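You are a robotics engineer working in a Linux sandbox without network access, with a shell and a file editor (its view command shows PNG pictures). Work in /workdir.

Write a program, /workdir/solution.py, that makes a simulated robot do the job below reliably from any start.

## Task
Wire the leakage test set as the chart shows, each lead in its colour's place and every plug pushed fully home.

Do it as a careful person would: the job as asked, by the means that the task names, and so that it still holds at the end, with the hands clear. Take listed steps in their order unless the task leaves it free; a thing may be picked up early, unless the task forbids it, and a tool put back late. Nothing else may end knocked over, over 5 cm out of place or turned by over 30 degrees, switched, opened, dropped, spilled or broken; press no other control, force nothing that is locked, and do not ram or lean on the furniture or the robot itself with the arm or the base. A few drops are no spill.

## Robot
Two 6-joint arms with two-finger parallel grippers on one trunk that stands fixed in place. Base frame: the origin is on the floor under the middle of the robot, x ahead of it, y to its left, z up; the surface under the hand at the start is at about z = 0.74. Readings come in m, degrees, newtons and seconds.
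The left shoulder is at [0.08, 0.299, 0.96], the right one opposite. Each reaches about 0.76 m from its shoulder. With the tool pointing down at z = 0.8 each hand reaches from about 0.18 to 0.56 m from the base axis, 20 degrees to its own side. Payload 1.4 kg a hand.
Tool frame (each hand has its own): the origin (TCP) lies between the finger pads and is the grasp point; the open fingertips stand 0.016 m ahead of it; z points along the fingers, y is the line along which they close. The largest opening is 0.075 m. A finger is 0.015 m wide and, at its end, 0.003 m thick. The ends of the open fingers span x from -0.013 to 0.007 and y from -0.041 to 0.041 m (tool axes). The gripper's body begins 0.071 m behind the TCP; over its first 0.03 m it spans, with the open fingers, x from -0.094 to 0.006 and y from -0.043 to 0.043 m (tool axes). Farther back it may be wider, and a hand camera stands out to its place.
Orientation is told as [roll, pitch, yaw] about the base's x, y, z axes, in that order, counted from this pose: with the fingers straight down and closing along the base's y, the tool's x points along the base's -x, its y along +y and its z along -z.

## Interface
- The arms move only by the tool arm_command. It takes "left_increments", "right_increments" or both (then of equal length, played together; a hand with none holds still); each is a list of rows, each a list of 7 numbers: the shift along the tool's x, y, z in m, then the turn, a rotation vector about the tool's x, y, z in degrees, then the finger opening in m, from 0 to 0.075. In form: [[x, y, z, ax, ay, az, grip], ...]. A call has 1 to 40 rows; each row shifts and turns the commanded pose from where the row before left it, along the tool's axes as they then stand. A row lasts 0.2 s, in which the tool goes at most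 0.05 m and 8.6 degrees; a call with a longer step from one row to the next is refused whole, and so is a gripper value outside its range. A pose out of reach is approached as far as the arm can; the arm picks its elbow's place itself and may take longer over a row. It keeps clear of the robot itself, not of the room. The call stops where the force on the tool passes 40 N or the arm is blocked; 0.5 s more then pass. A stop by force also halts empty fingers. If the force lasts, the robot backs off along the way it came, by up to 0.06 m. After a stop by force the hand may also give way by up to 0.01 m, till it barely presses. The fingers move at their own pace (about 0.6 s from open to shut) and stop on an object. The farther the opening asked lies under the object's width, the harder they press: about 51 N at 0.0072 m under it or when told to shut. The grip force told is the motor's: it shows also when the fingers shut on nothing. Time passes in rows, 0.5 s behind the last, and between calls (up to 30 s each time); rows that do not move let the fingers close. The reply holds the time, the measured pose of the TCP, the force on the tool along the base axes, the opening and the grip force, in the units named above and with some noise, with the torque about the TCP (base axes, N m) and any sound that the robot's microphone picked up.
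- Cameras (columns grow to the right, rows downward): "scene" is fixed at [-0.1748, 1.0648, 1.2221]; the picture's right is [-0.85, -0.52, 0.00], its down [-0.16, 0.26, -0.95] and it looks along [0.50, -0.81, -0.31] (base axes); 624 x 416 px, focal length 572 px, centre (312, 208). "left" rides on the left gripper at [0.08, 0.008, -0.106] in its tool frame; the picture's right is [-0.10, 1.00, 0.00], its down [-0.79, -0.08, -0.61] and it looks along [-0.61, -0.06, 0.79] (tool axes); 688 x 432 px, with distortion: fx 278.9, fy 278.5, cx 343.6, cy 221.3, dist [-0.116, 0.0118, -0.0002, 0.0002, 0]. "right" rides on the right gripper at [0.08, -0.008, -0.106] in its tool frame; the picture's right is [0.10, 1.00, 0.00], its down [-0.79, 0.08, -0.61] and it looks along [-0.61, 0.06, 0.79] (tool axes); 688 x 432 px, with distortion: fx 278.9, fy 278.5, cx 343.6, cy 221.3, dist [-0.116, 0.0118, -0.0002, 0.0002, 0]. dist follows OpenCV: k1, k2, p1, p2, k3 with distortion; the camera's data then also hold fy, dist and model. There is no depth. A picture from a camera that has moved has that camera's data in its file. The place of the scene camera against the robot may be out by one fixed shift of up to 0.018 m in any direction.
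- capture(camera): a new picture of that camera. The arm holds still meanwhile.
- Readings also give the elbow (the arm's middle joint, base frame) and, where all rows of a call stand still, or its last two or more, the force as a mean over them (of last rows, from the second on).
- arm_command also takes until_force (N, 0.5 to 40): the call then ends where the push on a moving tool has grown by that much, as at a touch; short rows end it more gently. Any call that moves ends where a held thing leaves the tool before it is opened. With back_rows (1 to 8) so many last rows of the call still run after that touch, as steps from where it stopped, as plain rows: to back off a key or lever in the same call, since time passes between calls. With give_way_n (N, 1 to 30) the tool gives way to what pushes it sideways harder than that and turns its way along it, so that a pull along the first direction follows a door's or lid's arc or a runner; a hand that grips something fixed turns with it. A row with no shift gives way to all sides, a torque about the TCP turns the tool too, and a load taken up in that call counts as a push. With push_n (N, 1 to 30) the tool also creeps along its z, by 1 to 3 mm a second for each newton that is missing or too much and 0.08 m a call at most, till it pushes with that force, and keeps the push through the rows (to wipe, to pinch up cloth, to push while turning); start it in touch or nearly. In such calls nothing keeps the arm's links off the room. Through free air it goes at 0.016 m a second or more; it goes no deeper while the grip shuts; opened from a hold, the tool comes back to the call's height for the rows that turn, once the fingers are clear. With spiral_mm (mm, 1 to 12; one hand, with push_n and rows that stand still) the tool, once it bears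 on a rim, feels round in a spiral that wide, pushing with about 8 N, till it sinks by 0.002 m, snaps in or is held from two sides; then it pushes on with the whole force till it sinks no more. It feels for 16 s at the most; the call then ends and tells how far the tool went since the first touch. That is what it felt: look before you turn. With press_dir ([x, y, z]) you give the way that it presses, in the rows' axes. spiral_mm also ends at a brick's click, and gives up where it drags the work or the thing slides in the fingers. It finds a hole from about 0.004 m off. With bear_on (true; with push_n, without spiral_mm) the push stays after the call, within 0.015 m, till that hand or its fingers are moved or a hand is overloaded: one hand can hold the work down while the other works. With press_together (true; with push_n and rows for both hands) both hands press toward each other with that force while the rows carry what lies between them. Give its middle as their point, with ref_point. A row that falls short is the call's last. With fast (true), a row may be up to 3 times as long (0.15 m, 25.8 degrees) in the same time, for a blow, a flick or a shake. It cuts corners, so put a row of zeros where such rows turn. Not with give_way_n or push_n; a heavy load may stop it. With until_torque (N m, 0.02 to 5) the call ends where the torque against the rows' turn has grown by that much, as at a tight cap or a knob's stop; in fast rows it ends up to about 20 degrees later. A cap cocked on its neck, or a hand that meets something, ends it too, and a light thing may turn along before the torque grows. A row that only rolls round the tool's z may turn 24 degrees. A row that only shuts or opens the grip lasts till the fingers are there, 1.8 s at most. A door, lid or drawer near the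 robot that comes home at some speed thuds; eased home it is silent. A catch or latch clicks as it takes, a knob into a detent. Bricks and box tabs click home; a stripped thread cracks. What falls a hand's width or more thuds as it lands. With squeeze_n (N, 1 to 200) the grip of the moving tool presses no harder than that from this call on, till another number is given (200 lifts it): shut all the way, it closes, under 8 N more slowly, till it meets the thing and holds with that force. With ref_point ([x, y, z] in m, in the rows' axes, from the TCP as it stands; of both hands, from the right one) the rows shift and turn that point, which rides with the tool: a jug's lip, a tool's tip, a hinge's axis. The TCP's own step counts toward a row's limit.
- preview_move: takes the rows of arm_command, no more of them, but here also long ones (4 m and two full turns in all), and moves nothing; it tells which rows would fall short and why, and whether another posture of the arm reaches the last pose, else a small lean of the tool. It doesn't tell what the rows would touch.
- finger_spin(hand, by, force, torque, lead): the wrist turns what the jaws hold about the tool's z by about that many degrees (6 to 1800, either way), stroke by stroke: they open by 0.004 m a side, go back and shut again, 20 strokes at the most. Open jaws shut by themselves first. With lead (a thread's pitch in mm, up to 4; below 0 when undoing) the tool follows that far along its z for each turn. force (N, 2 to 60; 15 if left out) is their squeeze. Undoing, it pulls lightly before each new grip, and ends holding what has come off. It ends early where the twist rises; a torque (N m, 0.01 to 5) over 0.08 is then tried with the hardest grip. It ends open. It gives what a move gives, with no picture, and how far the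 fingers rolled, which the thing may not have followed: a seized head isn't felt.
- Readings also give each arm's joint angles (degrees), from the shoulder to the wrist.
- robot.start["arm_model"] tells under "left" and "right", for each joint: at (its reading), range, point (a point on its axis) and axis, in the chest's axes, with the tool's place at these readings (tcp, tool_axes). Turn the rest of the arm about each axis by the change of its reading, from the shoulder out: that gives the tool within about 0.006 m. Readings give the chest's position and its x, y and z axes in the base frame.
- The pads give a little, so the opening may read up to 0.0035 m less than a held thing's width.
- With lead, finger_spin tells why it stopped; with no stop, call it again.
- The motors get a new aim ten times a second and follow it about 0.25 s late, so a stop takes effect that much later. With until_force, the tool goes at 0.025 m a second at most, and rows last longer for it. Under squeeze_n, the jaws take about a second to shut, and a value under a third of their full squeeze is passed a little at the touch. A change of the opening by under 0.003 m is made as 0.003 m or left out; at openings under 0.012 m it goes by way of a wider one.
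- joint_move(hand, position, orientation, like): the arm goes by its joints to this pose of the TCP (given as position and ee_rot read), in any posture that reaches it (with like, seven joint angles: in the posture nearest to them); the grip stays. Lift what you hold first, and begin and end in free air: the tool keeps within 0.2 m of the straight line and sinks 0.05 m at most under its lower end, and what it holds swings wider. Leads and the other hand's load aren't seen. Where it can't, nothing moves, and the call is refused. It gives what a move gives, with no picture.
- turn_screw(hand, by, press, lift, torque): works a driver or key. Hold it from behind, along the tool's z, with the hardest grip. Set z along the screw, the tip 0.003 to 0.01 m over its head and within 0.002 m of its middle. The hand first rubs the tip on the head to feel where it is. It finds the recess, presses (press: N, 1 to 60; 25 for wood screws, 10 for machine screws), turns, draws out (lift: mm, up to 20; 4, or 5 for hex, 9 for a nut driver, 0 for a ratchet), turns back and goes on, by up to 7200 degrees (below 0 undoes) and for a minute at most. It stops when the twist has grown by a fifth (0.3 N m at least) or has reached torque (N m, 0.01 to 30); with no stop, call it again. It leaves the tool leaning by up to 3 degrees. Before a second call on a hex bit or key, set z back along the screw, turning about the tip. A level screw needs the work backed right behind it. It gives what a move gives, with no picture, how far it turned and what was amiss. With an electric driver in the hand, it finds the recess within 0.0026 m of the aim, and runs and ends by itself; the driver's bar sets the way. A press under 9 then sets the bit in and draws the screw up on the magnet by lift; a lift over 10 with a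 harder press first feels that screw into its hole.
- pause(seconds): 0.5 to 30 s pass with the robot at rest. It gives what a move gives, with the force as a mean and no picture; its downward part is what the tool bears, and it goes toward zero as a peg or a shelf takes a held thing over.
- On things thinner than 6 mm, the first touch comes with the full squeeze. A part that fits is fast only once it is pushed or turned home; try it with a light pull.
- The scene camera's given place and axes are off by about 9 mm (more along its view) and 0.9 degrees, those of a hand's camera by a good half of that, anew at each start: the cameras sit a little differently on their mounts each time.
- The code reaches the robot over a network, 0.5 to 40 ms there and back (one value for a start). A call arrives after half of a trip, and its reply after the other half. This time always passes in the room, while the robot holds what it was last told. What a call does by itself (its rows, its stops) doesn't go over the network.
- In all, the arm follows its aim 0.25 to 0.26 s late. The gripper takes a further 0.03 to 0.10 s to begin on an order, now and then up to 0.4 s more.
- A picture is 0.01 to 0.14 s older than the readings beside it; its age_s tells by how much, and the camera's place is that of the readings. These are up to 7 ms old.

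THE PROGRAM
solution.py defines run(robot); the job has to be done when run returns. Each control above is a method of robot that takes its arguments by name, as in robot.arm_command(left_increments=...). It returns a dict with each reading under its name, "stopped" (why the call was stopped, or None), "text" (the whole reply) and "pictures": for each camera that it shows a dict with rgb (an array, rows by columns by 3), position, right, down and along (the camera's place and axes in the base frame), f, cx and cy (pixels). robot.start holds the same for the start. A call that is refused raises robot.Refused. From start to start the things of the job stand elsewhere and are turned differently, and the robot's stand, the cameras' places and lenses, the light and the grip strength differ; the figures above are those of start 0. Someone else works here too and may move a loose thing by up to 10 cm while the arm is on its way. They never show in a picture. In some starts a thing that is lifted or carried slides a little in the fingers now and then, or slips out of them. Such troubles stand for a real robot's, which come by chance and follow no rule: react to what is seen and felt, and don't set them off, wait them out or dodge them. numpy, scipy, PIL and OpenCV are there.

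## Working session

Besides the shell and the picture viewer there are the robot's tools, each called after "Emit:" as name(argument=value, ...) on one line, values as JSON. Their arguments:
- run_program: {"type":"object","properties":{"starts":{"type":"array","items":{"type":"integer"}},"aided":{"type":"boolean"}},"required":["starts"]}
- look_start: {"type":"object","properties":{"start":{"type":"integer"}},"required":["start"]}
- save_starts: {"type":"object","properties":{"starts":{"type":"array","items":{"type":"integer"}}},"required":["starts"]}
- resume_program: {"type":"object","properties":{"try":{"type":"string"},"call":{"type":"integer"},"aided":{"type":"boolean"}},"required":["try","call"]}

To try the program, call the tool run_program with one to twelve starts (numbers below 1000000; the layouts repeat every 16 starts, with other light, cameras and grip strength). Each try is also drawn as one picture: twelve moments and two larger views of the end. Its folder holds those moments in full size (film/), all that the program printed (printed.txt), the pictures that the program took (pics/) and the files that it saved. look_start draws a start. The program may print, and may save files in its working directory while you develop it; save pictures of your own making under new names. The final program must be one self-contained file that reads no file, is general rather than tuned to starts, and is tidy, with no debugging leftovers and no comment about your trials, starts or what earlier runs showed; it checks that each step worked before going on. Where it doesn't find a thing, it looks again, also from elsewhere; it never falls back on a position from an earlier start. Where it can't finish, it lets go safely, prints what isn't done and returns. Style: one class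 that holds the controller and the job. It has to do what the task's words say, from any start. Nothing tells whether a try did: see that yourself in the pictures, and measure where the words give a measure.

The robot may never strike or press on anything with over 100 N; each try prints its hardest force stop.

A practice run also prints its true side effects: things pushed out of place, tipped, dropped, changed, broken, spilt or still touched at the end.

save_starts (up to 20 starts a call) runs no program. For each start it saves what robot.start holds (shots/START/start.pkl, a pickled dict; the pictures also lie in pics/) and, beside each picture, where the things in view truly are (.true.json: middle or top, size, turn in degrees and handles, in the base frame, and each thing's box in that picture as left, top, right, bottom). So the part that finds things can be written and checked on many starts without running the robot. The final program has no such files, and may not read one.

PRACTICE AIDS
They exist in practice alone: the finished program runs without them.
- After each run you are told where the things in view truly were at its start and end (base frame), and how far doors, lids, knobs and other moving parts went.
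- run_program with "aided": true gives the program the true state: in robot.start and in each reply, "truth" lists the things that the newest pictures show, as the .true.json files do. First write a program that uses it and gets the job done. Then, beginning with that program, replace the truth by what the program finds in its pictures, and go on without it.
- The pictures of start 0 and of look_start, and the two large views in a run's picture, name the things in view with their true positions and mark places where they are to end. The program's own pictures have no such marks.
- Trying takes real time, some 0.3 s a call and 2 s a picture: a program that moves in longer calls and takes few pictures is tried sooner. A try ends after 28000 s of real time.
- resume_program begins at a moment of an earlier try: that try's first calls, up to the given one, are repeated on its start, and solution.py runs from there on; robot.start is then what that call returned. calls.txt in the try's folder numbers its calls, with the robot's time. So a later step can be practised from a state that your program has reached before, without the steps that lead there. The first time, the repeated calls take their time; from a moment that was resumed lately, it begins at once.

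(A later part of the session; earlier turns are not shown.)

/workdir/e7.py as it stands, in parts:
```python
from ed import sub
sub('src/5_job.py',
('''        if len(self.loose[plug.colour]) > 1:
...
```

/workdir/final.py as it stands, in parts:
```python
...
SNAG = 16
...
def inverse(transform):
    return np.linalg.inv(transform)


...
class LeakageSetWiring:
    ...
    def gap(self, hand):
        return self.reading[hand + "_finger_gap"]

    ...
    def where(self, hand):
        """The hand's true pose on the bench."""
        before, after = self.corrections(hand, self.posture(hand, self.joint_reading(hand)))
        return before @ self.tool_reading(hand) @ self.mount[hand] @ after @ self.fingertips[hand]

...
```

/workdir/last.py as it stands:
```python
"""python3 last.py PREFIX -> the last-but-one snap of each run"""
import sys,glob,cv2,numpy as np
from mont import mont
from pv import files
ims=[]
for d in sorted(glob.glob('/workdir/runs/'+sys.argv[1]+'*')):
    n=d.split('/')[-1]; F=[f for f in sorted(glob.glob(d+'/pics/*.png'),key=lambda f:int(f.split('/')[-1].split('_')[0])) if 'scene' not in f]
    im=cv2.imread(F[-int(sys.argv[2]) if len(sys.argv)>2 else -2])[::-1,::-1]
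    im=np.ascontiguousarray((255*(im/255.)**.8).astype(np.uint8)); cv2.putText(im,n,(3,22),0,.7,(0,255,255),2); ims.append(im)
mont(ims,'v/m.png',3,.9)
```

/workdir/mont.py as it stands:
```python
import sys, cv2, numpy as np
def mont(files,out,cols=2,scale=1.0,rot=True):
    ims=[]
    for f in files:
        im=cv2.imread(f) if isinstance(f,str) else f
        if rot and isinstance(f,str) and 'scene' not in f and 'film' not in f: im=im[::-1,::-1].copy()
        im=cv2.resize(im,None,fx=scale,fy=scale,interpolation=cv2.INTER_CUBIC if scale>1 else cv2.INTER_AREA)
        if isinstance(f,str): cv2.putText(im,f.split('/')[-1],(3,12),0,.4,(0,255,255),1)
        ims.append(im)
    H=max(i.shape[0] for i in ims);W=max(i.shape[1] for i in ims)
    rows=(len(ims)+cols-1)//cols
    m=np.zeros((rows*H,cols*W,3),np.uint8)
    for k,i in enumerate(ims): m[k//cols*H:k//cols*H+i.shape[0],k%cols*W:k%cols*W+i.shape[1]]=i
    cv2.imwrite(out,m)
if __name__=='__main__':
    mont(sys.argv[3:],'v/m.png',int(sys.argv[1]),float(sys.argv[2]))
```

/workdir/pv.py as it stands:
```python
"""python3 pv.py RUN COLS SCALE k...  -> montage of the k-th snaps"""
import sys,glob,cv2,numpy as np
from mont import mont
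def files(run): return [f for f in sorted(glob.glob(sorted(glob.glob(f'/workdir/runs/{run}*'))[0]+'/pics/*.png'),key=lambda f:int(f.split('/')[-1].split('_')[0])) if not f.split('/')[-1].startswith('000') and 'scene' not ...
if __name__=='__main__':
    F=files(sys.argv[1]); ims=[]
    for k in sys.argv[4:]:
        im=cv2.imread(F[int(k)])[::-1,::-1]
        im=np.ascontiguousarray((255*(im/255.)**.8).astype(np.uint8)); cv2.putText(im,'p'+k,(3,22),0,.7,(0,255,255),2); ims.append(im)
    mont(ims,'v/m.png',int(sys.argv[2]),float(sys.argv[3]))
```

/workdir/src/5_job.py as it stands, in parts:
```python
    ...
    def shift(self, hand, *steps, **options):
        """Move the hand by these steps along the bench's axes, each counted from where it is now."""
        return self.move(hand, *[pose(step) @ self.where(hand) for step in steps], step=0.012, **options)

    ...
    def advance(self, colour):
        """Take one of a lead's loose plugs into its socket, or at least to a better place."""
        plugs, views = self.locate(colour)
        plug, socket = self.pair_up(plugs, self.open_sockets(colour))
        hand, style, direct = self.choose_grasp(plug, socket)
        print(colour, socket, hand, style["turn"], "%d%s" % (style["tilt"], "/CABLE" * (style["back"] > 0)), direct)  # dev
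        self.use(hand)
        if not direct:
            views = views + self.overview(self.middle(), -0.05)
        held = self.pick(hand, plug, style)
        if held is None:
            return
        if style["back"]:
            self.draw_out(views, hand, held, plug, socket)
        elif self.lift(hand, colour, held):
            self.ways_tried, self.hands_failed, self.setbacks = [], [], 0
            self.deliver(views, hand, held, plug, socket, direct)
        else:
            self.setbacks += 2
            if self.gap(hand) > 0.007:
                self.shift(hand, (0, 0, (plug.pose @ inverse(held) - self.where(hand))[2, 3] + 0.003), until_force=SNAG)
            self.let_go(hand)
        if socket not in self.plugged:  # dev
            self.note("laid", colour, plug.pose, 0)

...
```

```bash
cd /workdir; export OMP_NUM_THREADS=1; python3 - <<'E'
def rep(f,a,b):
    s=open(f).read(); assert s.count(a)==1,(f,a); open(f,'w').write(s.replace(a,b))
rep('src/5_job.py','''            if self.gap(hand) > 0.007:
                self.shift(hand, (0, 0, (plug.pose @ inverse(held) - self.where(hand))[2, 3] + 0.003), until_force=SNAG)
''','''            height = (self.where(hand) - plug.pose @ inverse(held))[2, 3] - 0.003
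            if self.gap(hand) > 0.007 and height > 0:
                self.shift(hand, (0, 0, -height), until_force=SNAG)
''')
E
python3 build.py final.py; python3 chk.py final.py; cp final.py solution.py; cp final.py final_059.py; diff final_057.py solution.py; grep -nE "print\(|open\(|import |# dev|note\(" solution.py
```

```text
missing attrs [] unused methods ['do_job']
unused globals ['run']
long lines 0 total 1614
47c47
< SEATED = (0.005, 0.0005, 0.0003, 0.05, 0.015, 0.03)
---
> SEATED = (0.005, 0.0004, 0.0004, 0.3, 0.02, 0.03)
1299c1299,1300
<         """How far the plug in this socket is from home, or None if the picture shows none there."""
---
>         """How far the plug in this socket is from home, or None if the picture shows none there.
>         Its cable may have rolled it about its pin."""
1301,1302c1302,1303
<         for start in (0, -0.004, -0.008, -0.012):
<             guess = pose((start, 0, 0)) @ self.seat(socket)
---
>         for start, roll in itertools.product((0, -0.003, -0.007, -0.011), (0, 0.5, -0.5)):
>             guess = self.seat(socket) @ pose((start, 0, 0), (roll, 0, 0))
1304,1305c1305,1307
<             fits.append((share, self.seat(socket)[0, 3] - plug[0, 3]))
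<         share, out = max(fits)
---
>             out = self.seat(socket)[0, 3] - plug[0, 3]
>             fits.append((share - 0.06 * abs(roll) - max(-100 * (out + HOME), 0, 10 * out), share, out))
>         _, share, out = max(fits)
1309c1311
<         """Shut the fingers on the plug in this socket; returns whether they hold it."""
---
>         """Shut the fingers on the plug in this socket, by its sides or its edges; returns whether they hold it."""
1315c1317
<         return self.take_hold(hand) and self.holds_plug(hand)
---
>         return self.shut(hand, FEEL) and 1.6 < self.gap(hand) / BODY[1] < 2.8 and self.set_grip(hand, 0.0)
1317,1319c1319,1322
<     def secure(self, socket):
<         """See that the plug in this socket is fully home, or strike it off the list if it has come out."""
<         out, allowed = None, HOME
---
>     def secure(self, socket, in_doubt=False):
>         """See that the plug in this socket is fully home, or strike it off the list if it has come out.
>         One that is in doubt is pushed again however it looks."""
>         out, allowed = None, -np.inf if in_doubt else HOME
1326,1327c1329,1332
<                 if self.take_seated(view, socket, out):
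<                     self.press(view.hand, self.hold_on(lying(0, 0))[1], out - PIN_LENGTH)
---
>                 allowed = HOME
>                 if self.take_seated(view, socket, max(0, out)):
>                     self.press(view.hand, self.hold_on(lying(0, 0))[1], max(0, out) - PIN_LENGTH)
>                     allowed = 2 * HOME
1329d1333
<                 allowed = 2 * HOME
1345c1349
<                 if socket in self.plugged and (out is not None and out < HOME or self.secure(socket)):
---
>                 if socket in self.plugged and (out is not None and out < HOME or self.secure(socket, out is not None)):
1445,1446c1449,1451
<             if self.gap(hand) > 0.007:
<                 self.shift(hand, (0, 0, (plug.pose @ inverse(held) - self.where(hand))[2, 3] + 0.003), until_force=SNAG)
---
>             height = (self.where(hand) - plug.pose @ inverse(held))[2, 3] - 0.003
>             if self.gap(hand) > 0.007 and height > 0:
>                 self.shift(hand, (0, 0, -height), until_force=SNAG)
1529c1534
<         if not self.take_seated(view, socket):
---
>         if not self.take_seated(view, socket) or not self.holds_plug(hand):
9:import itertools
10:from types import SimpleNamespace
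12:import cv2
13:import numpy as np
14:from scipy.spatial.transform import Rotation
1552:            print("A step did not work:", reason)
1606:            print("Not done: no lead is plugged in, as the test set or its chart could not be made out.")
1610:                print("Not done: no %s plug was seen fully home in socket %d from the left." % (colour, socket + 1))
```

Emit:
run_program(starts=[704,706,708,710,711,714,715,716,717,718,719,721])

```text
start 704: the program ran to its end; ended at 1052 s after 702 calls; force stops 0; side effects: none; picture: runs/059_start704/film.png
truly, at the start (base frame, m): blue test lead middle [0.37, 0.304, 0.743]; blue banana plug middle [0.475, 0.361, 0.747], turned -72.0 degrees; blue banana plug middle [0.49, 0.317, 0.747], turned -72.0 degrees; black test lead middle [0.282, 0.244, 0.743]; black banana plug middle [0.404, 0.253, 0.747], turned -97.0 degrees; black banana plug middle [0.395, 0.205, 0.747], turned -97.0 degrees; green test lead middle [0.303, 0.134, 0.744]; green banana plug middle [0.42, 0.159, 0.747], turned -87.0 degrees; green banana plug middle [0.421, 0.113, 0.747], turned -94.0 degrees; red test lead middle [0.346, 0.092, 0.743]; red banana plug middle [0.456, 0.043, 0.747], turned -125.0 degrees; red banana plug middle [0.429, 0.006, 0.747], turned -123.0 degrees; yellow test lead middle [0.286, -0.046, 0.743]; yellow banana plug middle [0.406, -0.042, 0.747], turned -99.0 degrees; yellow banana plug middle [0.398, -0.088, 0.747], turned -99.0 degrees; dial panel middle [0.38, -0.388, 0.768], turned -90.0 degrees
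truly, at the end (base frame, m): blue test lead middle [0.463, 0.003, 0.775]; blue banana plug middle [0.532, 0.098, 0.78], turned -90.0 degrees; blue banana plug middle [0.532, -0.078, 0.78], turned -90.0 degrees; black test lead middle [0.425, 0.237, 0.758]; black banana plug middle [0.532, 0.333, 0.78], turned -90.0 degrees; black banana plug middle [0.532, 0.138, 0.78], turned -90.0 degrees; green test lead middle [0.425, 0.03, 0.756]; green banana plug middle [0.532, 0.058, 0.78], turned 126.0 degrees; green banana plug middle [0.532, 0.002, 0.78], turned -90.0 degrees; red test lead middle [0.417, 0.266, 0.76]; red banana plug middle [0.532, 0.293, 0.78], turned -90.0 degrees; red banana plug middle [0.532, 0.233, 0.78], turned -90.0 degrees; yellow test lead middle [0.43, 0.079, 0.761]; yellow banana plug middle [0.532, 0.193, 0.78], turned -90.0 degrees; yellow banana plug middle [0.532, -0.038, 0.78], turned -90.0 degrees; dial panel middle [0.38, -0.388, 0.768], turned -90.0 degrees

start 706: the program ran to its end; ended at 1101 s after 684 calls; force stops 0; side effects: none; picture: runs/059_start706/film.png
truly, at the start (base frame, m): blue test lead middle [0.301, 0.216, 0.744]; blue banana plug middle [0.392, 0.296, 0.747], turned -58.0 degrees; blue banana plug middle [0.415, 0.256, 0.747], turned -58.0 degrees; black test lead middle [0.325, 0.231, 0.743]; black banana plug middle [0.439, 0.194, 0.747], turned -119.0 degrees; black banana plug middle [0.417, 0.153, 0.747], turned -120.0 degrees; green test lead middle [0.295, 0.106, 0.743]; green banana plug middle [0.415, 0.095, 0.747], turned -107.0 degrees; green banana plug middle [0.402, 0.051, 0.747], turned -107.0 degrees; red test lead middle [0.298, -0.024, 0.743]; red banana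 plug middle [0.417, -0.009, 0.747], turned -94.0 degrees; red banana plug middle [0.414, -0.055, 0.747], turned -94.0 degrees; yellow test lead middle [0.29, -0.142, 0.743]; yellow banana plug middle [0.395, -0.097, 0.747], turned -68.0 degrees; yellow banana plug middle [0.412, -0.14, 0.747], turned -68.0 degrees; dial panel middle [0.33, -0.438, 0.768], turned -90.0 degrees
truly, at the end (base frame, m): blue test lead middle [0.395, -0.005, 0.772]; blue banana plug middle [0.482, 0.048, 0.78], turned -90.0 degrees; blue banana plug middle [0.482, -0.127, 0.78], turned 2.0 degrees; black test lead middle [0.393, 0.15, 0.764]; black banana plug middle [0.482, 0.283, 0.78], turned -89.0 degrees; black banana plug middle [0.482, 0.088, 0.78], turned -90.0 degrees; green test lead middle [0.367, -0.024, 0.758]; green banana plug middle [0.482, 0.008, 0.78], turned -90.0 degrees; green banana plug middle [0.482, -0.048, 0.78], turned -90.0 degrees; red test lead middle [0.367, 0.208, 0.76]; red banana plug middle [0.482, 0.243, 0.78], turned -90.0 degrees; red banana plug middle [0.482, 0.183, 0.78], turned -90.0 degrees; yellow test lead middle [0.383, 0.015, 0.765]; yellow banana plug middle [0.482, 0.143, 0.78], turned -90.0 degrees; yellow banana plug middle [0.482, -0.088, 0.78], turned -90.0 degrees; dial panel middle [0.33, -0.438, 0.768], turned -90.0 degrees

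start 708: the program ran to its end; ended at 1306 s after 841 calls; force stops 0; side effects: none; picture: runs/059_start708/film.png
truly, at the start (base frame, m): blue test lead middle [0.33, 0.189, 0.743]; blue banana plug middle [0.418, 0.27, 0.747], turned -58.0 degrees; blue banana plug middle [0.442, 0.23, 0.747], turned -58.0 degrees; black test lead middle [0.285, 0.097, 0.744]; black banana plug middle [0.391, 0.147, 0.747], turned -71.0 degrees; black banana plug middle [0.406, 0.106, 0.747], turned -84.0 degrees; green test lead middle [0.297, 0.074, 0.744]; green banana plug middle [0.42, 0.049, 0.747], turned -112.0 degrees; green banana plug middle [0.39, 0.009, 0.747], turned -108.0 degrees; red test lead middle [0.327, -0.027, 0.743]; red banana plug middle [0.445, -0.043, 0.747], turned -109.0 degrees; red banana plug middle [0.431, -0.087, 0.747], turned -109.0 degrees; yellow test lead middle [0.307, -0.122, 0.743]; yellow banana plug middle [0.421, -0.16, 0.747], turned -119.0 degrees; yellow banana plug middle [0.399, -0.2, 0.747], turned -119.0 degrees; green pointer knob middle [0.31, -0.26, 0.749], turned -75.0 degrees
truly, at the end (base frame, m): blue test lead middle [0.392, -0.092, 0.769]; blue banana plug middle [0.482, -0.178, 0.78], turned -90.0 degrees; blue banana plug middle [0.482, -0.002, 0.78], turned -90.0 degrees; black test lead middle [0.381, 0.115, 0.757]; black banana plug middle [0.482, 0.233, 0.78], turned -90.0 degrees; black banana plug middle [0.482, 0.038, 0.78], turned -90.0 degrees; green test lead middle [0.369, -0.057, 0.757]; green banana plug middle [0.482, -0.042, 0.78], turned -90.0 degrees; green banana plug middle [0.482, -0.098, 0.78], turned -90.0 degrees; red test lead middle [0.367, 0.154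, 0.759]; red banana plug middle [0.482, 0.193, 0.78], turned -90.0 degrees; red banana plug middle [0.482, 0.133, 0.78], turned -90.0 degrees; yellow test lead middle [0.379, -0.021, 0.762]; yellow banana plug middle [0.482, 0.093, 0.78], turned -90.0 degrees; yellow banana plug middle [0.482, -0.138, 0.78], turned -90.0 degrees; dial panel middle [0.33, -0.488, 0.768], turned -90.0 degrees

start 710: the program ran to its end; ended at 1225 s after 763 calls; force stops 0; side effects: none; picture: runs/059_start710/film.png
truly, at the start (base frame, m): blue test lead middle [0.349, 0.205, 0.744]; blue banana plug middle [0.451, 0.27, 0.747], turned -66.0 degrees; blue banana plug middle [0.468, 0.227, 0.747], turned -71.0 degrees; black test lead middle [0.375, 0.146, 0.743]; black banana plug middle [0.491, 0.178, 0.747], turned -83.0 degrees; black banana plug middle [0.493, 0.132, 0.747], turned -86.0 degrees; green test lead middle [0.313, 0.013, 0.743]; green banana plug middle [0.417, 0.072, 0.747], turned -72.0 degrees; green banana plug middle [0.432, 0.028, 0.747], turned -72.0 degrees; red test lead middle [0.307, -0.102, 0.743]; red banana plug middle [0.417, -0.054, 0.747], turned -77.0 degrees; red banana plug middle [0.427, -0.099, 0.747], turned -77.0 degrees; yellow test lead middle [0.369, -0.203, 0.743]; yellow banana plug middle [0.481, -0.158, 0.747], turned -78.0 degrees; yellow banana plug middle [0.49, -0.203, 0.747], turned -79.0 degrees; green pointer knob middle [0.361, -0.262, 0.749], turned -79.0 degrees
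truly, at the end (base frame, m): blue test lead middle [0.443, -0.086, 0.77]; blue banana plug middle [0.532, -0.178, 0.78], turned -90.0 degrees; blue banana plug middle [0.532, -0.002, 0.78], turned -90.0 degrees; black test lead middle [0.424, 0.131, 0.759]; black banana plug middle [0.532, 0.233, 0.78], turned -90.0 degrees; black banana plug middle [0.532, 0.038, 0.78], turned -90.0 degrees; green test lead middle [0.417, -0.072, 0.758]; green banana plug middle [0.532, -0.042, 0.78], turned -90.0 degrees; green banana plug middle [0.532, -0.098, 0.78], turned -90.0 degrees; red test lead middle [0.416, 0.166, 0.76]; red banana plug middle [0.532, 0.193, 0.78], turned -90.0 degrees; red banana plug middle [0.532, 0.133, 0.78], turned -90.0 degrees; yellow test lead middle [0.429, -0.021, 0.763]; yellow banana plug middle [0.532, 0.093, 0.78], turned -90.0 degrees; yellow banana plug middle [0.532, -0.138, 0.78], turned -90.0 degrees; dial panel middle [0.38, -0.488, 0.768], turned -90.0 degrees

start 711: the program ran to its end; ended at 888 s after 559 calls; force stops 0; side effects: none; picture: runs/059_start711/film.png
truly, at the start (base frame, m): blue test lead middle [0.238, 0.28, 0.744]; blue banana plug middle [0.339, 0.351, 0.747], turned -68.0 degrees; blue banana plug middle [0.35, 0.308, 0.747], turned -62.0 degrees; black test lead middle [0.242, 0.255, 0.746]; black banana plug middle [0.364, 0.254, 0.747], turned -101.0 degrees; black banana plug middle [0.352, 0.21, 0.747], turned -101.0 degrees; green test lead middle [0.26, 0.119, 0.744]; green banana plug middle [0.376, 0.151, 0.747], turned -86.0 degrees; green banana plug middle [0.379, 0.105, 0.747], turned -86.0 degrees; red test lead middle [0.267, 0.06, 0.743]; red banana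 plug middle [0.387, 0.063, 0.747], turned -100.0 degrees; red banana plug middle [0.379, 0.017, 0.747], turned -100.0 degrees; yellow test lead middle [0.305, -0.07, 0.743]; yellow banana plug middle [0.422, -0.043, 0.747], turned -88.0 degrees; yellow banana plug middle [0.423, -0.089, 0.747], turned -88.0 degrees; dial panel middle [0.33, -0.388, 0.768], turned -90.0 degrees
truly, at the end (base frame, m): blue test lead middle [0.425, 0.064, 0.79]; blue banana plug middle [0.482, 0.098, 0.78], turned -90.0 degrees; blue banana plug middle [0.482, -0.077, 0.78], turned 90.0 degrees; black test lead middle [0.425, 0.192, 0.783]; black banana plug middle [0.482, 0.332, 0.78], turned -88.0 degrees; black banana plug middle [0.482, 0.138, 0.78], turned -90.0 degrees; green test lead middle [0.367, 0.026, 0.759]; green banana plug middle [0.482, 0.058, 0.78], turned -90.0 degrees; green banana plug middle [0.482, 0.002, 0.78], turned -90.0 degrees; red test lead middle [0.415, 0.205, 0.786]; red banana plug middle [0.482, 0.293, 0.78], turned -90.0 degrees; red banana plug middle [0.482, 0.233, 0.78], turned -90.0 degrees; yellow test lead middle [0.382, 0.069, 0.762]; yellow banana plug middle [0.482, 0.193, 0.78], turned -90.0 degrees; yellow banana plug middle [0.482, -0.038, 0.78], turned -90.0 degrees; dial panel middle [0.33, -0.388, 0.768], turned -90.0 degrees

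start 714: the program ran to its end; ended at 1091 s after 703 calls; force stops 0; side effects: none; picture: runs/059_start714/film.png
truly, at the start (base frame, m): blue test lead middle [0.315, 0.192, 0.743]; blue banana plug middle [0.435, 0.195, 0.747], turned -100.0 degrees; blue banana plug middle [0.428, 0.149, 0.747], turned -100.0 degrees; black test lead middle [0.315, 0.089, 0.743]; black banana plug middle [0.433, 0.114, 0.747], turned -89.0 degrees; black banana plug middle [0.433, 0.068, 0.747], turned -89.0 degrees; green test lead middle [0.287, -0.025, 0.743]; green banana plug middle [0.407, -0.016, 0.747], turned -97.0 degrees; green banana plug middle [0.401, -0.062, 0.747], turned -97.0 degrees; red test lead middle [0.315, -0.15, 0.743]; red banana plug middle [0.425, -0.103, 0.747], turned -78.0 degrees; red banana plug middle [0.435, -0.148, 0.747], turned -78.0 degrees; yellow test lead middle [0.259, -0.186, 0.744]; yellow banana plug middle [0.379, -0.19, 0.747], turned -103.0 degrees; yellow banana plug middle [0.368, -0.235, 0.747], turned -104.0 degrees; green pointer knob middle [0.31, -0.31, 0.749], turned -75.0 degrees
truly, at the end (base frame, m): blue test lead middle [0.393, -0.138, 0.77]; blue banana plug middle [0.482, -0.228, 0.78], turned -90.0 degrees; blue banana plug middle [0.482, -0.052, 0.78], turned -90.0 degrees; black test lead middle [0.375, 0.083, 0.757]; black banana plug middle [0.482, 0.183, 0.78], turned -90.0 degrees; black banana plug middle [0.482, -0.012, 0.78], turned -90.0 degrees; green test lead middle [0.367, -0.125, 0.758]; green banana plug middle [0.482, -0.092, 0.78], turned -90.0 degrees; green banana plug middle [0.482, -0.148, 0.78], turned -90.0 degrees; red test lead middle [0.367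, 0.113, 0.759]; red banana plug middle [0.482, 0.143, 0.78], turned -90.0 degrees; red banana plug middle [0.482, 0.083, 0.78], turned -90.0 degrees; yellow test lead middle [0.379, -0.072, 0.763]; yellow banana plug middle [0.482, 0.043, 0.78], turned -90.0 degrees; yellow banana plug middle [0.482, -0.188, 0.78], turned -90.0 degrees; yellow switch deck middle [0.307, -0.369, 0.767], turned -110.0 degrees

start 715: the program ran to its end; ended at 1075 s after 681 calls; force stops 0; side effects: none; picture: runs/059_start715/film.png
truly, at the start (base frame, m): blue test lead middle [0.318, 0.224, 0.743]; blue banana plug middle [0.437, 0.21, 0.747], turned -108.0 degrees; blue banana plug middle [0.423, 0.166, 0.747], turned -108.0 degrees; black test lead middle [0.299, 0.048, 0.743]; black banana plug middle [0.408, 0.099, 0.747], turned -76.0 degrees; black banana plug middle [0.419, 0.054, 0.747], turned -76.0 degrees; green test lead middle [0.312, -0.053, 0.743]; green banana plug middle [0.418, 0.005, 0.747], turned -72.0 degrees; green banana plug middle [0.432, -0.039, 0.747], turned -72.0 degrees; red test lead middle [0.314, -0.163, 0.743]; red banana plug middle [0.427, -0.114, 0.747], turned -78.0 degrees; red banana plug middle [0.429, -0.161, 0.747], turned -74.0 degrees; yellow test lead middle [0.28, -0.237, 0.744]; yellow banana plug middle [0.398, -0.222, 0.747], turned -90.0 degrees; yellow banana plug middle [0.398, -0.266, 0.747], turned -95.0 degrees; green pointer knob middle [0.31, -0.31, 0.749], turned -75.0 degrees
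truly, at the end (base frame, m): blue test lead middle [0.395, -0.149, 0.769]; blue banana plug middle [0.482, -0.228, 0.78], turned -90.0 degrees; blue banana plug middle [0.482, -0.052, 0.78], turned -90.0 degrees; black test lead middle [0.375, 0.081, 0.757]; black banana plug middle [0.482, 0.183, 0.78], turned -89.0 degrees; black banana plug middle [0.482, -0.012, 0.78], turned -90.0 degrees; green test lead middle [0.369, -0.132, 0.757]; green banana plug middle [0.482, -0.092, 0.78], turned -90.0 degrees; green banana plug middle [0.482, -0.148, 0.78], turned -90.0 degrees; red test lead middle [0.367, 0.113, 0.759]; red banana plug middle [0.482, 0.143, 0.78], turned -90.0 degrees; red banana plug middle [0.482, 0.083, 0.78], turned -90.0 degrees; yellow test lead middle [0.379, -0.071, 0.764]; yellow banana plug middle [0.482, 0.043, 0.78], turned -90.0 degrees; yellow banana plug middle [0.482, -0.188, 0.78], turned -90.0 degrees; yellow switch deck middle [0.307, -0.369, 0.767], turned -110.0 degrees

start 716: the program ran to its end; ended at 966 s after 608 calls; force stops 0; side effects: none; picture: runs/059_start716/film.png
truly, at the start (base frame, m): blue test lead middle [0.258, 0.302, 0.743]; blue banana plug middle [0.376, 0.328, 0.747], turned -89.0 degrees; blue banana plug middle [0.377, 0.282, 0.747], turned -89.0 degrees; black test lead middle [0.302, 0.186, 0.743]; black banana plug middle [0.422, 0.192, 0.747], turned -98.0 degrees; black banana plug middle [0.415, 0.147, 0.747], turned -98.0 degrees; green test lead middle [0.32, 0.026, 0.743]; green banana plug middle [0.414, 0.1, 0.747], turned -63.0 degrees; green banana plug middle [0.435, 0.059, 0.747], turned -63.0 degrees; red test lead middle [0.265, -0.03, 0.744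]; red banana plug middle [0.382, -0.003, 0.747], turned -88.0 degrees; red banana plug middle [0.383, -0.05, 0.747], turned -89.0 degrees; yellow test lead middle [0.29, -0.121, 0.743]; yellow banana plug middle [0.409, -0.111, 0.747], turned -96.0 degrees; yellow banana plug middle [0.404, -0.157, 0.747], turned -96.0 degrees; green pointer knob middle [0.31, -0.21, 0.749], turned -75.0 degrees
truly, at the end (base frame, m): blue test lead middle [0.392, -0.042, 0.771]; blue banana plug middle [0.482, -0.128, 0.78], turned -90.0 degrees; blue banana plug middle [0.482, 0.048, 0.78], turned -90.0 degrees; black test lead middle [0.374, 0.185, 0.76]; black banana plug middle [0.482, 0.283, 0.78], turned -90.0 degrees; black banana plug middle [0.482, 0.088, 0.78], turned -90.0 degrees; green test lead middle [0.367, -0.025, 0.758]; green banana plug middle [0.482, 0.008, 0.78], turned -90.0 degrees; green banana plug middle [0.482, -0.048, 0.78], turned -90.0 degrees; red test lead middle [0.367, 0.217, 0.76]; red banana plug middle [0.482, 0.243, 0.78], turned -90.0 degrees; red banana plug middle [0.482, 0.183, 0.78], turned -90.0 degrees; yellow test lead middle [0.379, 0.029, 0.765]; yellow banana plug middle [0.482, 0.143, 0.78], turned -90.0 degrees; yellow banana plug middle [0.482, -0.088, 0.78], turned -90.0 degrees; dial panel middle [0.33, -0.438, 0.768], turned -90.0 degrees

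start 717: the program ran to its end; ended at 948 s after 568 calls; force stops 0; side effects: none; picture: runs/059_start717/film.png
truly, at the start (base frame, m): blue test lead middle [0.241, 0.244, 0.743]; blue banana plug middle [0.36, 0.264, 0.747], turned -92.0 degrees; blue banana plug middle [0.358, 0.218, 0.747], turned -92.0 degrees; black test lead middle [0.289, 0.085, 0.743]; black banana plug middle [0.382, 0.16, 0.747], turned -63.0 degrees; black banana plug middle [0.404, 0.12, 0.747], turned -62.0 degrees; green test lead middle [0.245, 0.053, 0.744]; green banana plug middle [0.365, 0.061, 0.747], turned -90.0 degrees; green banana plug middle [0.36, 0.016, 0.747], turned -99.0 degrees; red test lead middle [0.299, -0.129, 0.748]; red banana plug middle [0.394, -0.055, 0.747], turned -62.0 degrees; red banana plug middle [0.415, -0.096, 0.747], turned -62.0 degrees; yellow test lead middle [0.239, -0.138, 0.743]; yellow banana plug middle [0.359, -0.144, 0.747], turned -104.0 degrees; yellow banana plug middle [0.348, -0.189, 0.747], turned -104.0 degrees; green pointer knob middle [0.31, -0.26, 0.749], turned -75.0 degrees
truly, at the end (base frame, m): blue test lead middle [0.392, -0.093, 0.769]; blue banana plug middle [0.482, -0.178, 0.78], turned -90.0 degrees; blue banana plug middle [0.482, -0.002, 0.78], turned -90.0 degrees; black test lead middle [0.374, 0.137, 0.759]; black banana plug middle [0.482, 0.233, 0.78], turned -90.0 degrees; black banana plug middle [0.482, 0.038, 0.78], turned -90.0 degrees; green test lead middle [0.368, -0.076, 0.757]; green banana plug middle [0.482, -0.042, 0.78], turned -90.0 degrees; green banana plug middle [0.482, -0.098, 0.78], turned -90.0 degrees; red test lead middle [0.366, 0.165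, 0.764]; red banana plug middle [0.482, 0.193, 0.78], turned -90.0 degrees; red banana plug middle [0.482, 0.133, 0.78], turned -90.0 degrees; yellow test lead middle [0.379, -0.021, 0.763]; yellow banana plug middle [0.482, 0.093, 0.78], turned -90.0 degrees; yellow banana plug middle [0.483, -0.138, 0.78], turned -90.0 degrees; dial panel middle [0.33, -0.488, 0.768], turned -90.0 degrees

start 718: the program ran to its end; ended at 1419 s after 907 calls; force stops 0; side effects: none; picture: runs/059_start718/film.png
truly, at the start (base frame, m): blue test lead middle [0.367, 0.197, 0.743]; blue banana plug middle [0.484, 0.222, 0.747], turned -89.0 degrees; blue banana plug middle [0.485, 0.176, 0.747], turned -89.0 degrees; black test lead middle [0.281, 0.073, 0.743]; black banana plug middle [0.399, 0.095, 0.747], turned -91.0 degrees; black banana plug middle [0.398, 0.049, 0.747], turned -91.0 degrees; green test lead middle [0.357, -0.043, 0.743]; green banana plug middle [0.47, -0.003, 0.747], turned -82.0 degrees; green banana plug middle [0.477, -0.049, 0.747], turned -82.0 degrees; red test lead middle [0.286, -0.131, 0.743]; red banana plug middle [0.397, -0.081, 0.747], turned -76.0 degrees; red banana plug middle [0.403, -0.126, 0.747], turned -78.0 degrees; yellow test lead middle [0.319, -0.2, 0.744]; yellow banana plug middle [0.439, -0.2, 0.747], turned -101.0 degrees; yellow banana plug middle [0.43, -0.245, 0.747], turned -102.0 degrees; green pointer knob middle [0.36, -0.31, 0.749], turned -75.0 degrees
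truly, at the end (base frame, m): blue test lead middle [0.442, -0.14, 0.767]; blue banana plug middle [0.532, -0.228, 0.78], turned -90.0 degrees; blue banana plug middle [0.532, -0.052, 0.78], turned -90.0 degrees; black test lead middle [0.428, 0.071, 0.755]; black banana plug middle [0.532, 0.183, 0.78], turned -89.0 degrees; black banana plug middle [0.532, -0.012, 0.78], turned -90.0 degrees; green test lead middle [0.422, -0.096, 0.755]; green banana plug middle [0.532, -0.092, 0.78], turned -90.0 degrees; green banana plug middle [0.532, -0.148, 0.78], turned -90.0 degrees; red test lead middle [0.454, 0.055, 0.777]; red banana plug middle [0.532, 0.143, 0.78], turned -89.0 degrees; red banana plug middle [0.532, 0.083, 0.78], turned -66.0 degrees; yellow test lead middle [0.466, -0.053, 0.774]; yellow banana plug middle [0.532, 0.043, 0.78], turned -90.0 degrees; yellow banana plug middle [0.532, -0.188, 0.78], turned 110.0 degrees; yellow switch deck middle [0.357, -0.369, 0.767], turned -110.0 degrees

start 719: the program ran to its end; ended at 1364 s after 864 calls; force stops 0; side effects: none; picture: runs/059_start719/film.png
truly, at the start (base frame, m): blue test lead middle [0.287, 0.076, 0.743]; blue banana plug middle [0.391, 0.136, 0.747], turned -71.0 degrees; blue banana plug middle [0.406, 0.092, 0.747], turned -71.0 degrees; black test lead middle [0.376, 0.112, 0.744]; black banana plug middle [0.496, 0.129, 0.747], turned -96.0 degrees; black banana plug middle [0.491, 0.083, 0.747], turned -96.0 degrees; green test lead middle [0.354, 0.003, 0.743]; green banana plug middle [0.471, 0.032, 0.747], turned -87.0 degrees; green banana plug middle [0.473, -0.014, 0.747], turned -87.0 degrees; red test lead middle [0.357, -0.092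, 0.743]; red banana plug middle [0.475, -0.114, 0.747], turned -112.0 degrees; red banana plug middle [0.458, -0.156, 0.747], turned -112.0 degrees; yellow test lead middle [0.338, -0.267, 0.743]; yellow banana plug middle [0.458, -0.264, 0.747], turned -100.0 degrees; yellow banana plug middle [0.451, -0.31, 0.747], turned -100.0 degrees; green pointer knob middle [0.36, -0.36, 0.749], turned -75.0 degrees
truly, at the end (base frame, m): blue test lead middle [0.442, -0.188, 0.77]; blue banana plug middle [0.532, -0.278, 0.78], turned -90.0 degrees; blue banana plug middle [0.532, -0.102, 0.78], turned -90.0 degrees; black test lead middle [0.424, 0.034, 0.758]; black banana plug middle [0.532, 0.133, 0.78], turned -90.0 degrees; black banana plug middle [0.532, -0.062, 0.78], turned -90.0 degrees; green test lead middle [0.418, -0.181, 0.758]; green banana plug middle [0.532, -0.142, 0.78], turned -90.0 degrees; green banana plug middle [0.532, -0.198, 0.78], turned -90.0 degrees; red test lead middle [0.426, 0.042, 0.767]; red banana plug middle [0.532, 0.093, 0.78], turned 55.0 degrees; red banana plug middle [0.532, 0.033, 0.78], turned -90.0 degrees; yellow test lead middle [0.429, -0.122, 0.763]; yellow banana plug middle [0.532, -0.007, 0.78], turned -90.0 degrees; yellow banana plug middle [0.532, -0.238, 0.78], turned -90.0 degrees; yellow switch deck middle [0.357, -0.419, 0.767], turned -110.0 degrees

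start 721: the program ran to its end; ended at 1118 s after 676 calls; force stops 0; side effects: none; picture: runs/059_start721/film.png
truly, at the start (base frame, m): blue test lead middle [0.348, 0.357, 0.743]; blue banana plug middle [0.469, 0.356, 0.747], turned -101.0 degrees; blue banana plug middle [0.46, 0.311, 0.747], turned -101.0 degrees; black test lead middle [0.353, 0.211, 0.743]; black banana plug middle [0.466, 0.25, 0.747], turned -82.0 degrees; black banana plug middle [0.473, 0.204, 0.747], turned -82.0 degrees; green test lead middle [0.375, 0.12, 0.743]; green banana plug middle [0.491, 0.151, 0.747], turned -86.0 degrees; green banana plug middle [0.494, 0.105, 0.747], turned -86.0 degrees; red test lead middle [0.297, 0.001, 0.745]; red banana plug middle [0.398, 0.066, 0.747], turned -66.0 degrees; red banana plug middle [0.416, 0.023, 0.747], turned -72.0 degrees; yellow test lead middle [0.332, 0.001, 0.743]; yellow banana plug middle [0.444, -0.042, 0.747], turned -122.0 degrees; yellow banana plug middle [0.42, -0.081, 0.747], turned -121.0 degrees; dial panel middle [0.38, -0.388, 0.768], turned -90.0 degrees
truly, at the end (base frame, m): blue test lead middle [0.441, 0.007, 0.769]; blue banana plug middle [0.532, -0.078, 0.78], turned -90.0 degrees; blue banana plug middle [0.532, 0.098, 0.78], turned -90.0 degrees; black test lead middle [0.425, 0.234, 0.758]; black banana plug middle [0.532, 0.333, 0.78], turned -90.0 degrees; black banana plug middle [0.532, 0.138, 0.78], turned -90.0 degrees; green test lead middle [0.418, 0.034, 0.758]; green banana plug middle [0.532, 0.058, 0.78], turned -90.0 degrees; green banana plug middle [0.532, 0.002, 0.78], turned -90.0 degrees; red test lead middle [0.417, 0.254, 0.76]; red banana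 plug middle [0.532, 0.293, 0.78], turned -90.0 degrees; red banana plug middle [0.532, 0.233, 0.78], turned -90.0 degrees; yellow test lead middle [0.429, 0.08, 0.764]; yellow banana plug middle [0.532, 0.193, 0.78], turned -90.0 degrees; yellow banana plug middle [0.532, -0.038, 0.78], turned -90.0 degrees; dial panel middle [0.38, -0.388, 0.768], turned -90.0 degrees
```

```bash
cd /workdir; for d in runs/059_*; do echo $d; cat $d/printed.txt; done; python3 last.py 059 2
```

```text
runs/059_start704
runs/059_start706
runs/059_start708
runs/059_start710
runs/059_start711
runs/059_start714
runs/059_start715
runs/059_start716
runs/059_start717
runs/059_start718
runs/059_start719
runs/059_start721
```

View /workdir/v/m.png

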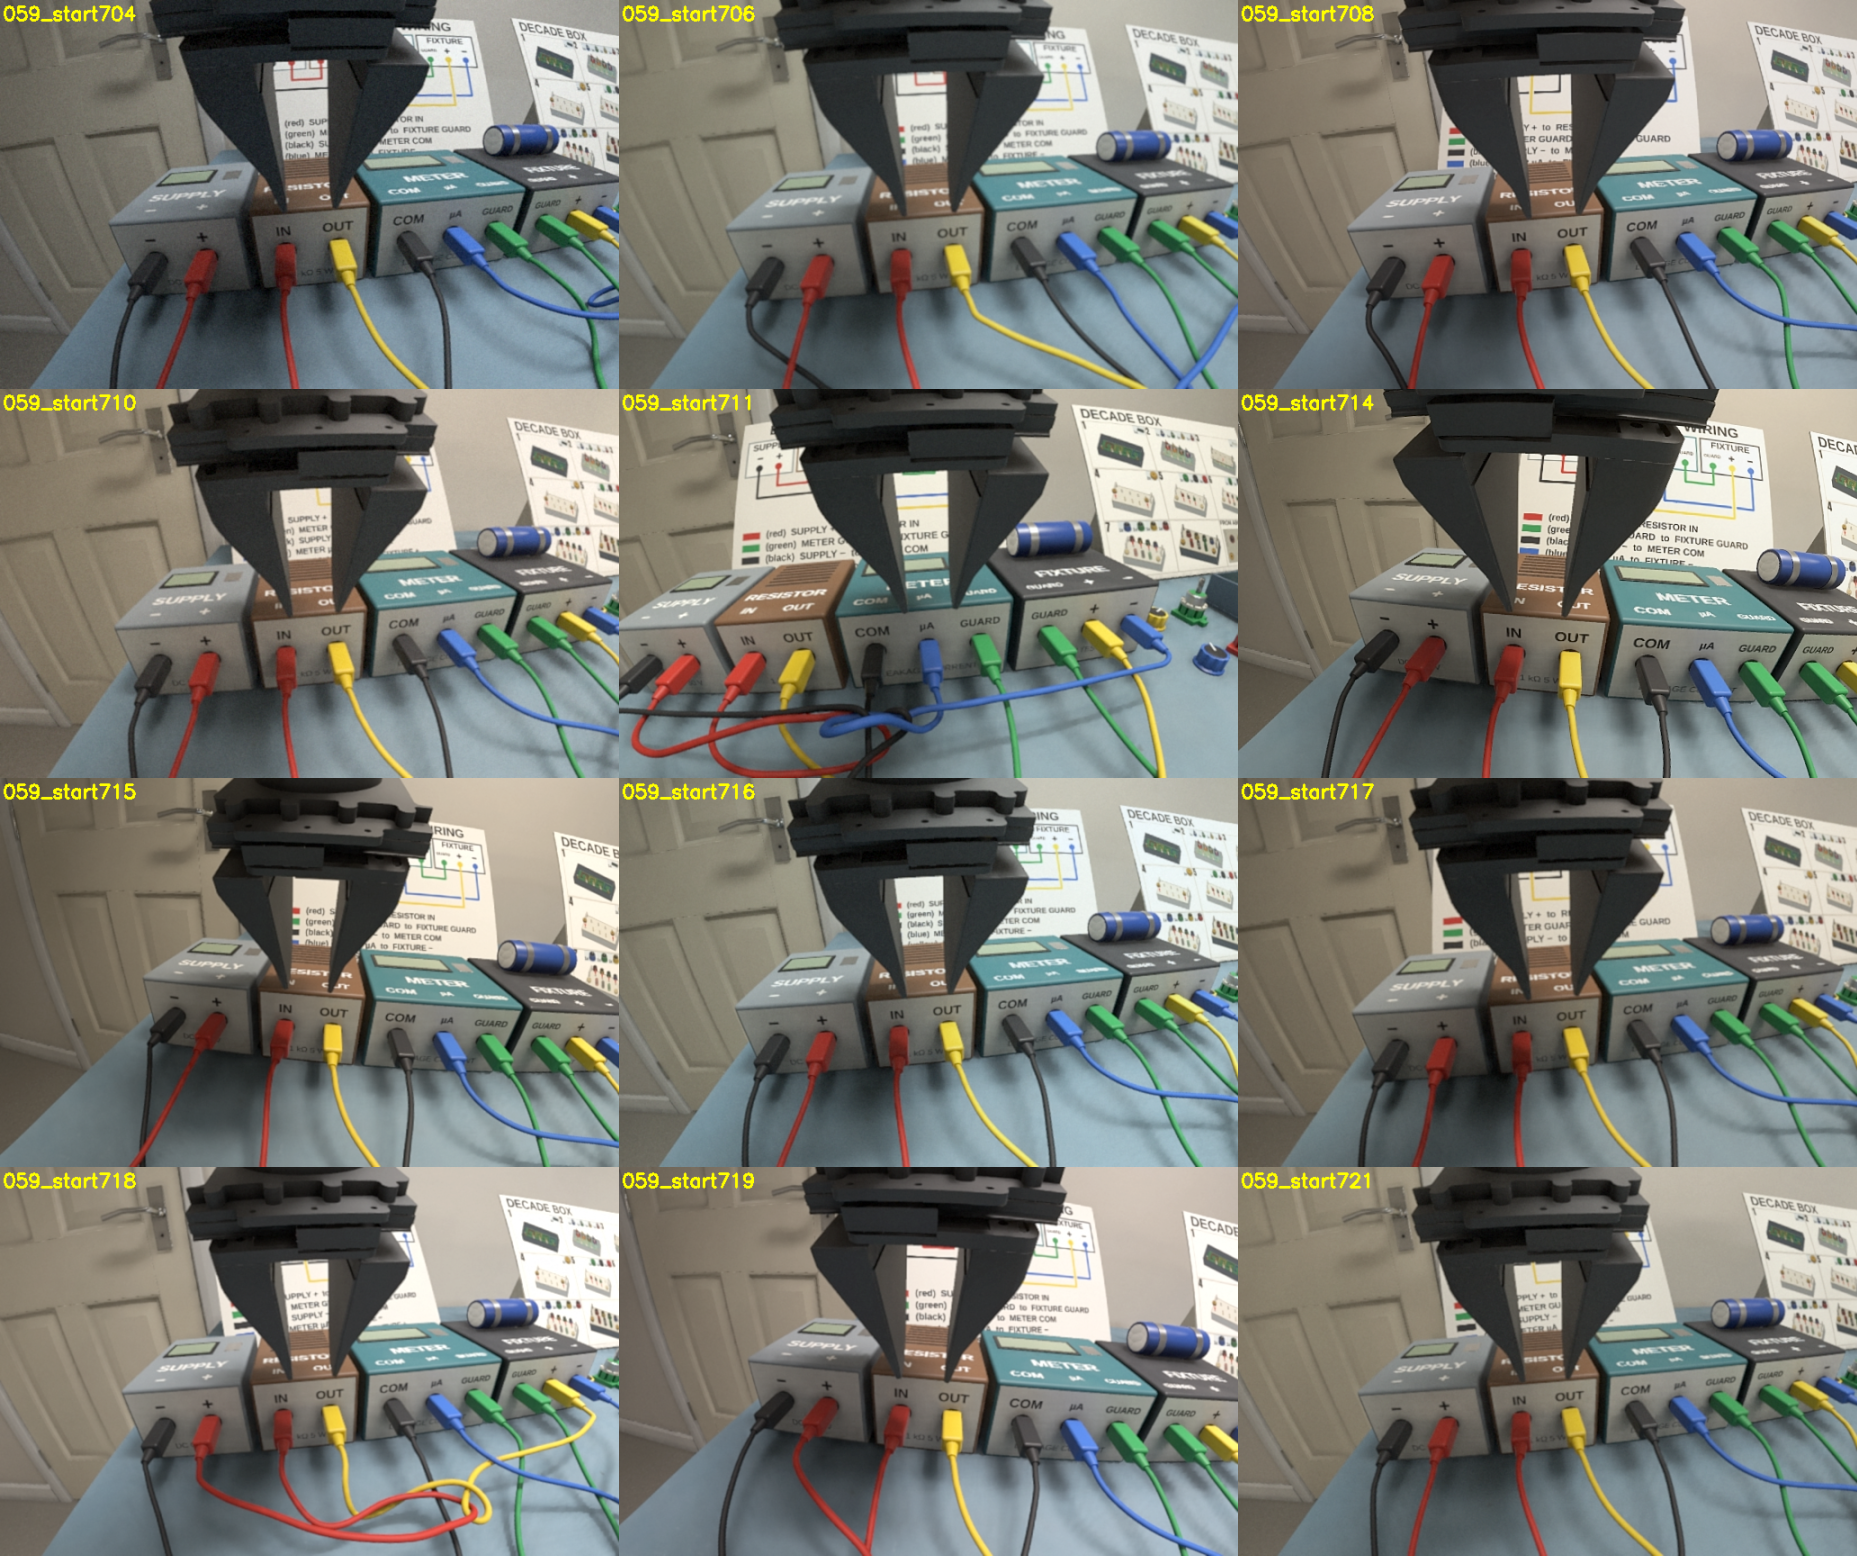

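```bash
cd /workdir; cmp solution.py runs/059_start704/solution.py && echo same; python3 chk.py solution.py; grep -nE "#" solution.py | grep -v -- "-----" | cut -c1-140; grep -ciE "truth|pickle|open\(|trial|debug" solution.py; grep -n "^class \|^def run" solution.py
```

```text
same
missing attrs [] unused methods ['do_job']
unused globals ['run']
long lines 0 total 1614
21:# The test set (m): sockets from left to right, panels as (middle, half width).
27:# A plug (m): half its body, the rounding of its edges, its dim rim in pictures, its pin and its strain relief.
33:# The leads' hues, as log(R/G) and log(B/G) less those of the bench top.
37:# One half of the loop in which a plugged lead hangs, as x and the y from its middle, and the room to leave it (m).
40:# The chart's inks, as shares of its white.
44:# How far a plug may be from where it is expected (m, radians): on the bench, on a cable, in a socket.
49:# The stiffness of the arms' joints (N m per radian), and the lean of the fingers on a plug (degrees).
51:LEAST_BEND = 22  # degrees that an elbow stays from being straight
53:FLEX = 0.00025  # m per N that the readings run ahead of a pushing hand
55:# The left hand's poses (x, y, z, yaw, tilt) to find the test set (base frame), then to calibrate and to read
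56:# the chart (bench frame).  The right hand searches and calibrates in their mirror images.
65:# Where the pin is aimed, in turn, as long as it misses its hole (mm from the hole's middle).
68:# The pushes on a plug, in turn: force (N), pitch and yaw (degrees).  A lead that pulls by SNAG (N) is caught.
73:HARDEST_PUSH = 25  # N, as read
74:SLACK, LEAD_LENGTH = 0.28, 0.44  # m that a lead's plugs can be apart without a pull, and that it hangs down
75:TRUNK = (0.16, 0, 0.85)  # the upper front edge of the robot's stand
76:HOME = 0.0008  # m that a plug may seem to stand out; twice that once it has been pushed again
78:# The fingertips in the tool frame, and the corners of a finger from its tip (y outward).
85:# The fingers' squeeze (N): on a cable, so that a caught one slips through; to feel what is between them; on a plug.
0
159:class LeakageSetWiring:
1613:def run(robot):
```

```bash
cd /workdir && cmp solution.py final_059.py && echo identical && python3 -m py_compile solution.py && echo compiles && grep -nE "truth|open\(|pickle|imread|imwrite|np\.load" solution.py || echo "no file reads / truth use"
```

```text
identical
compiles
no file reads / truth use
```

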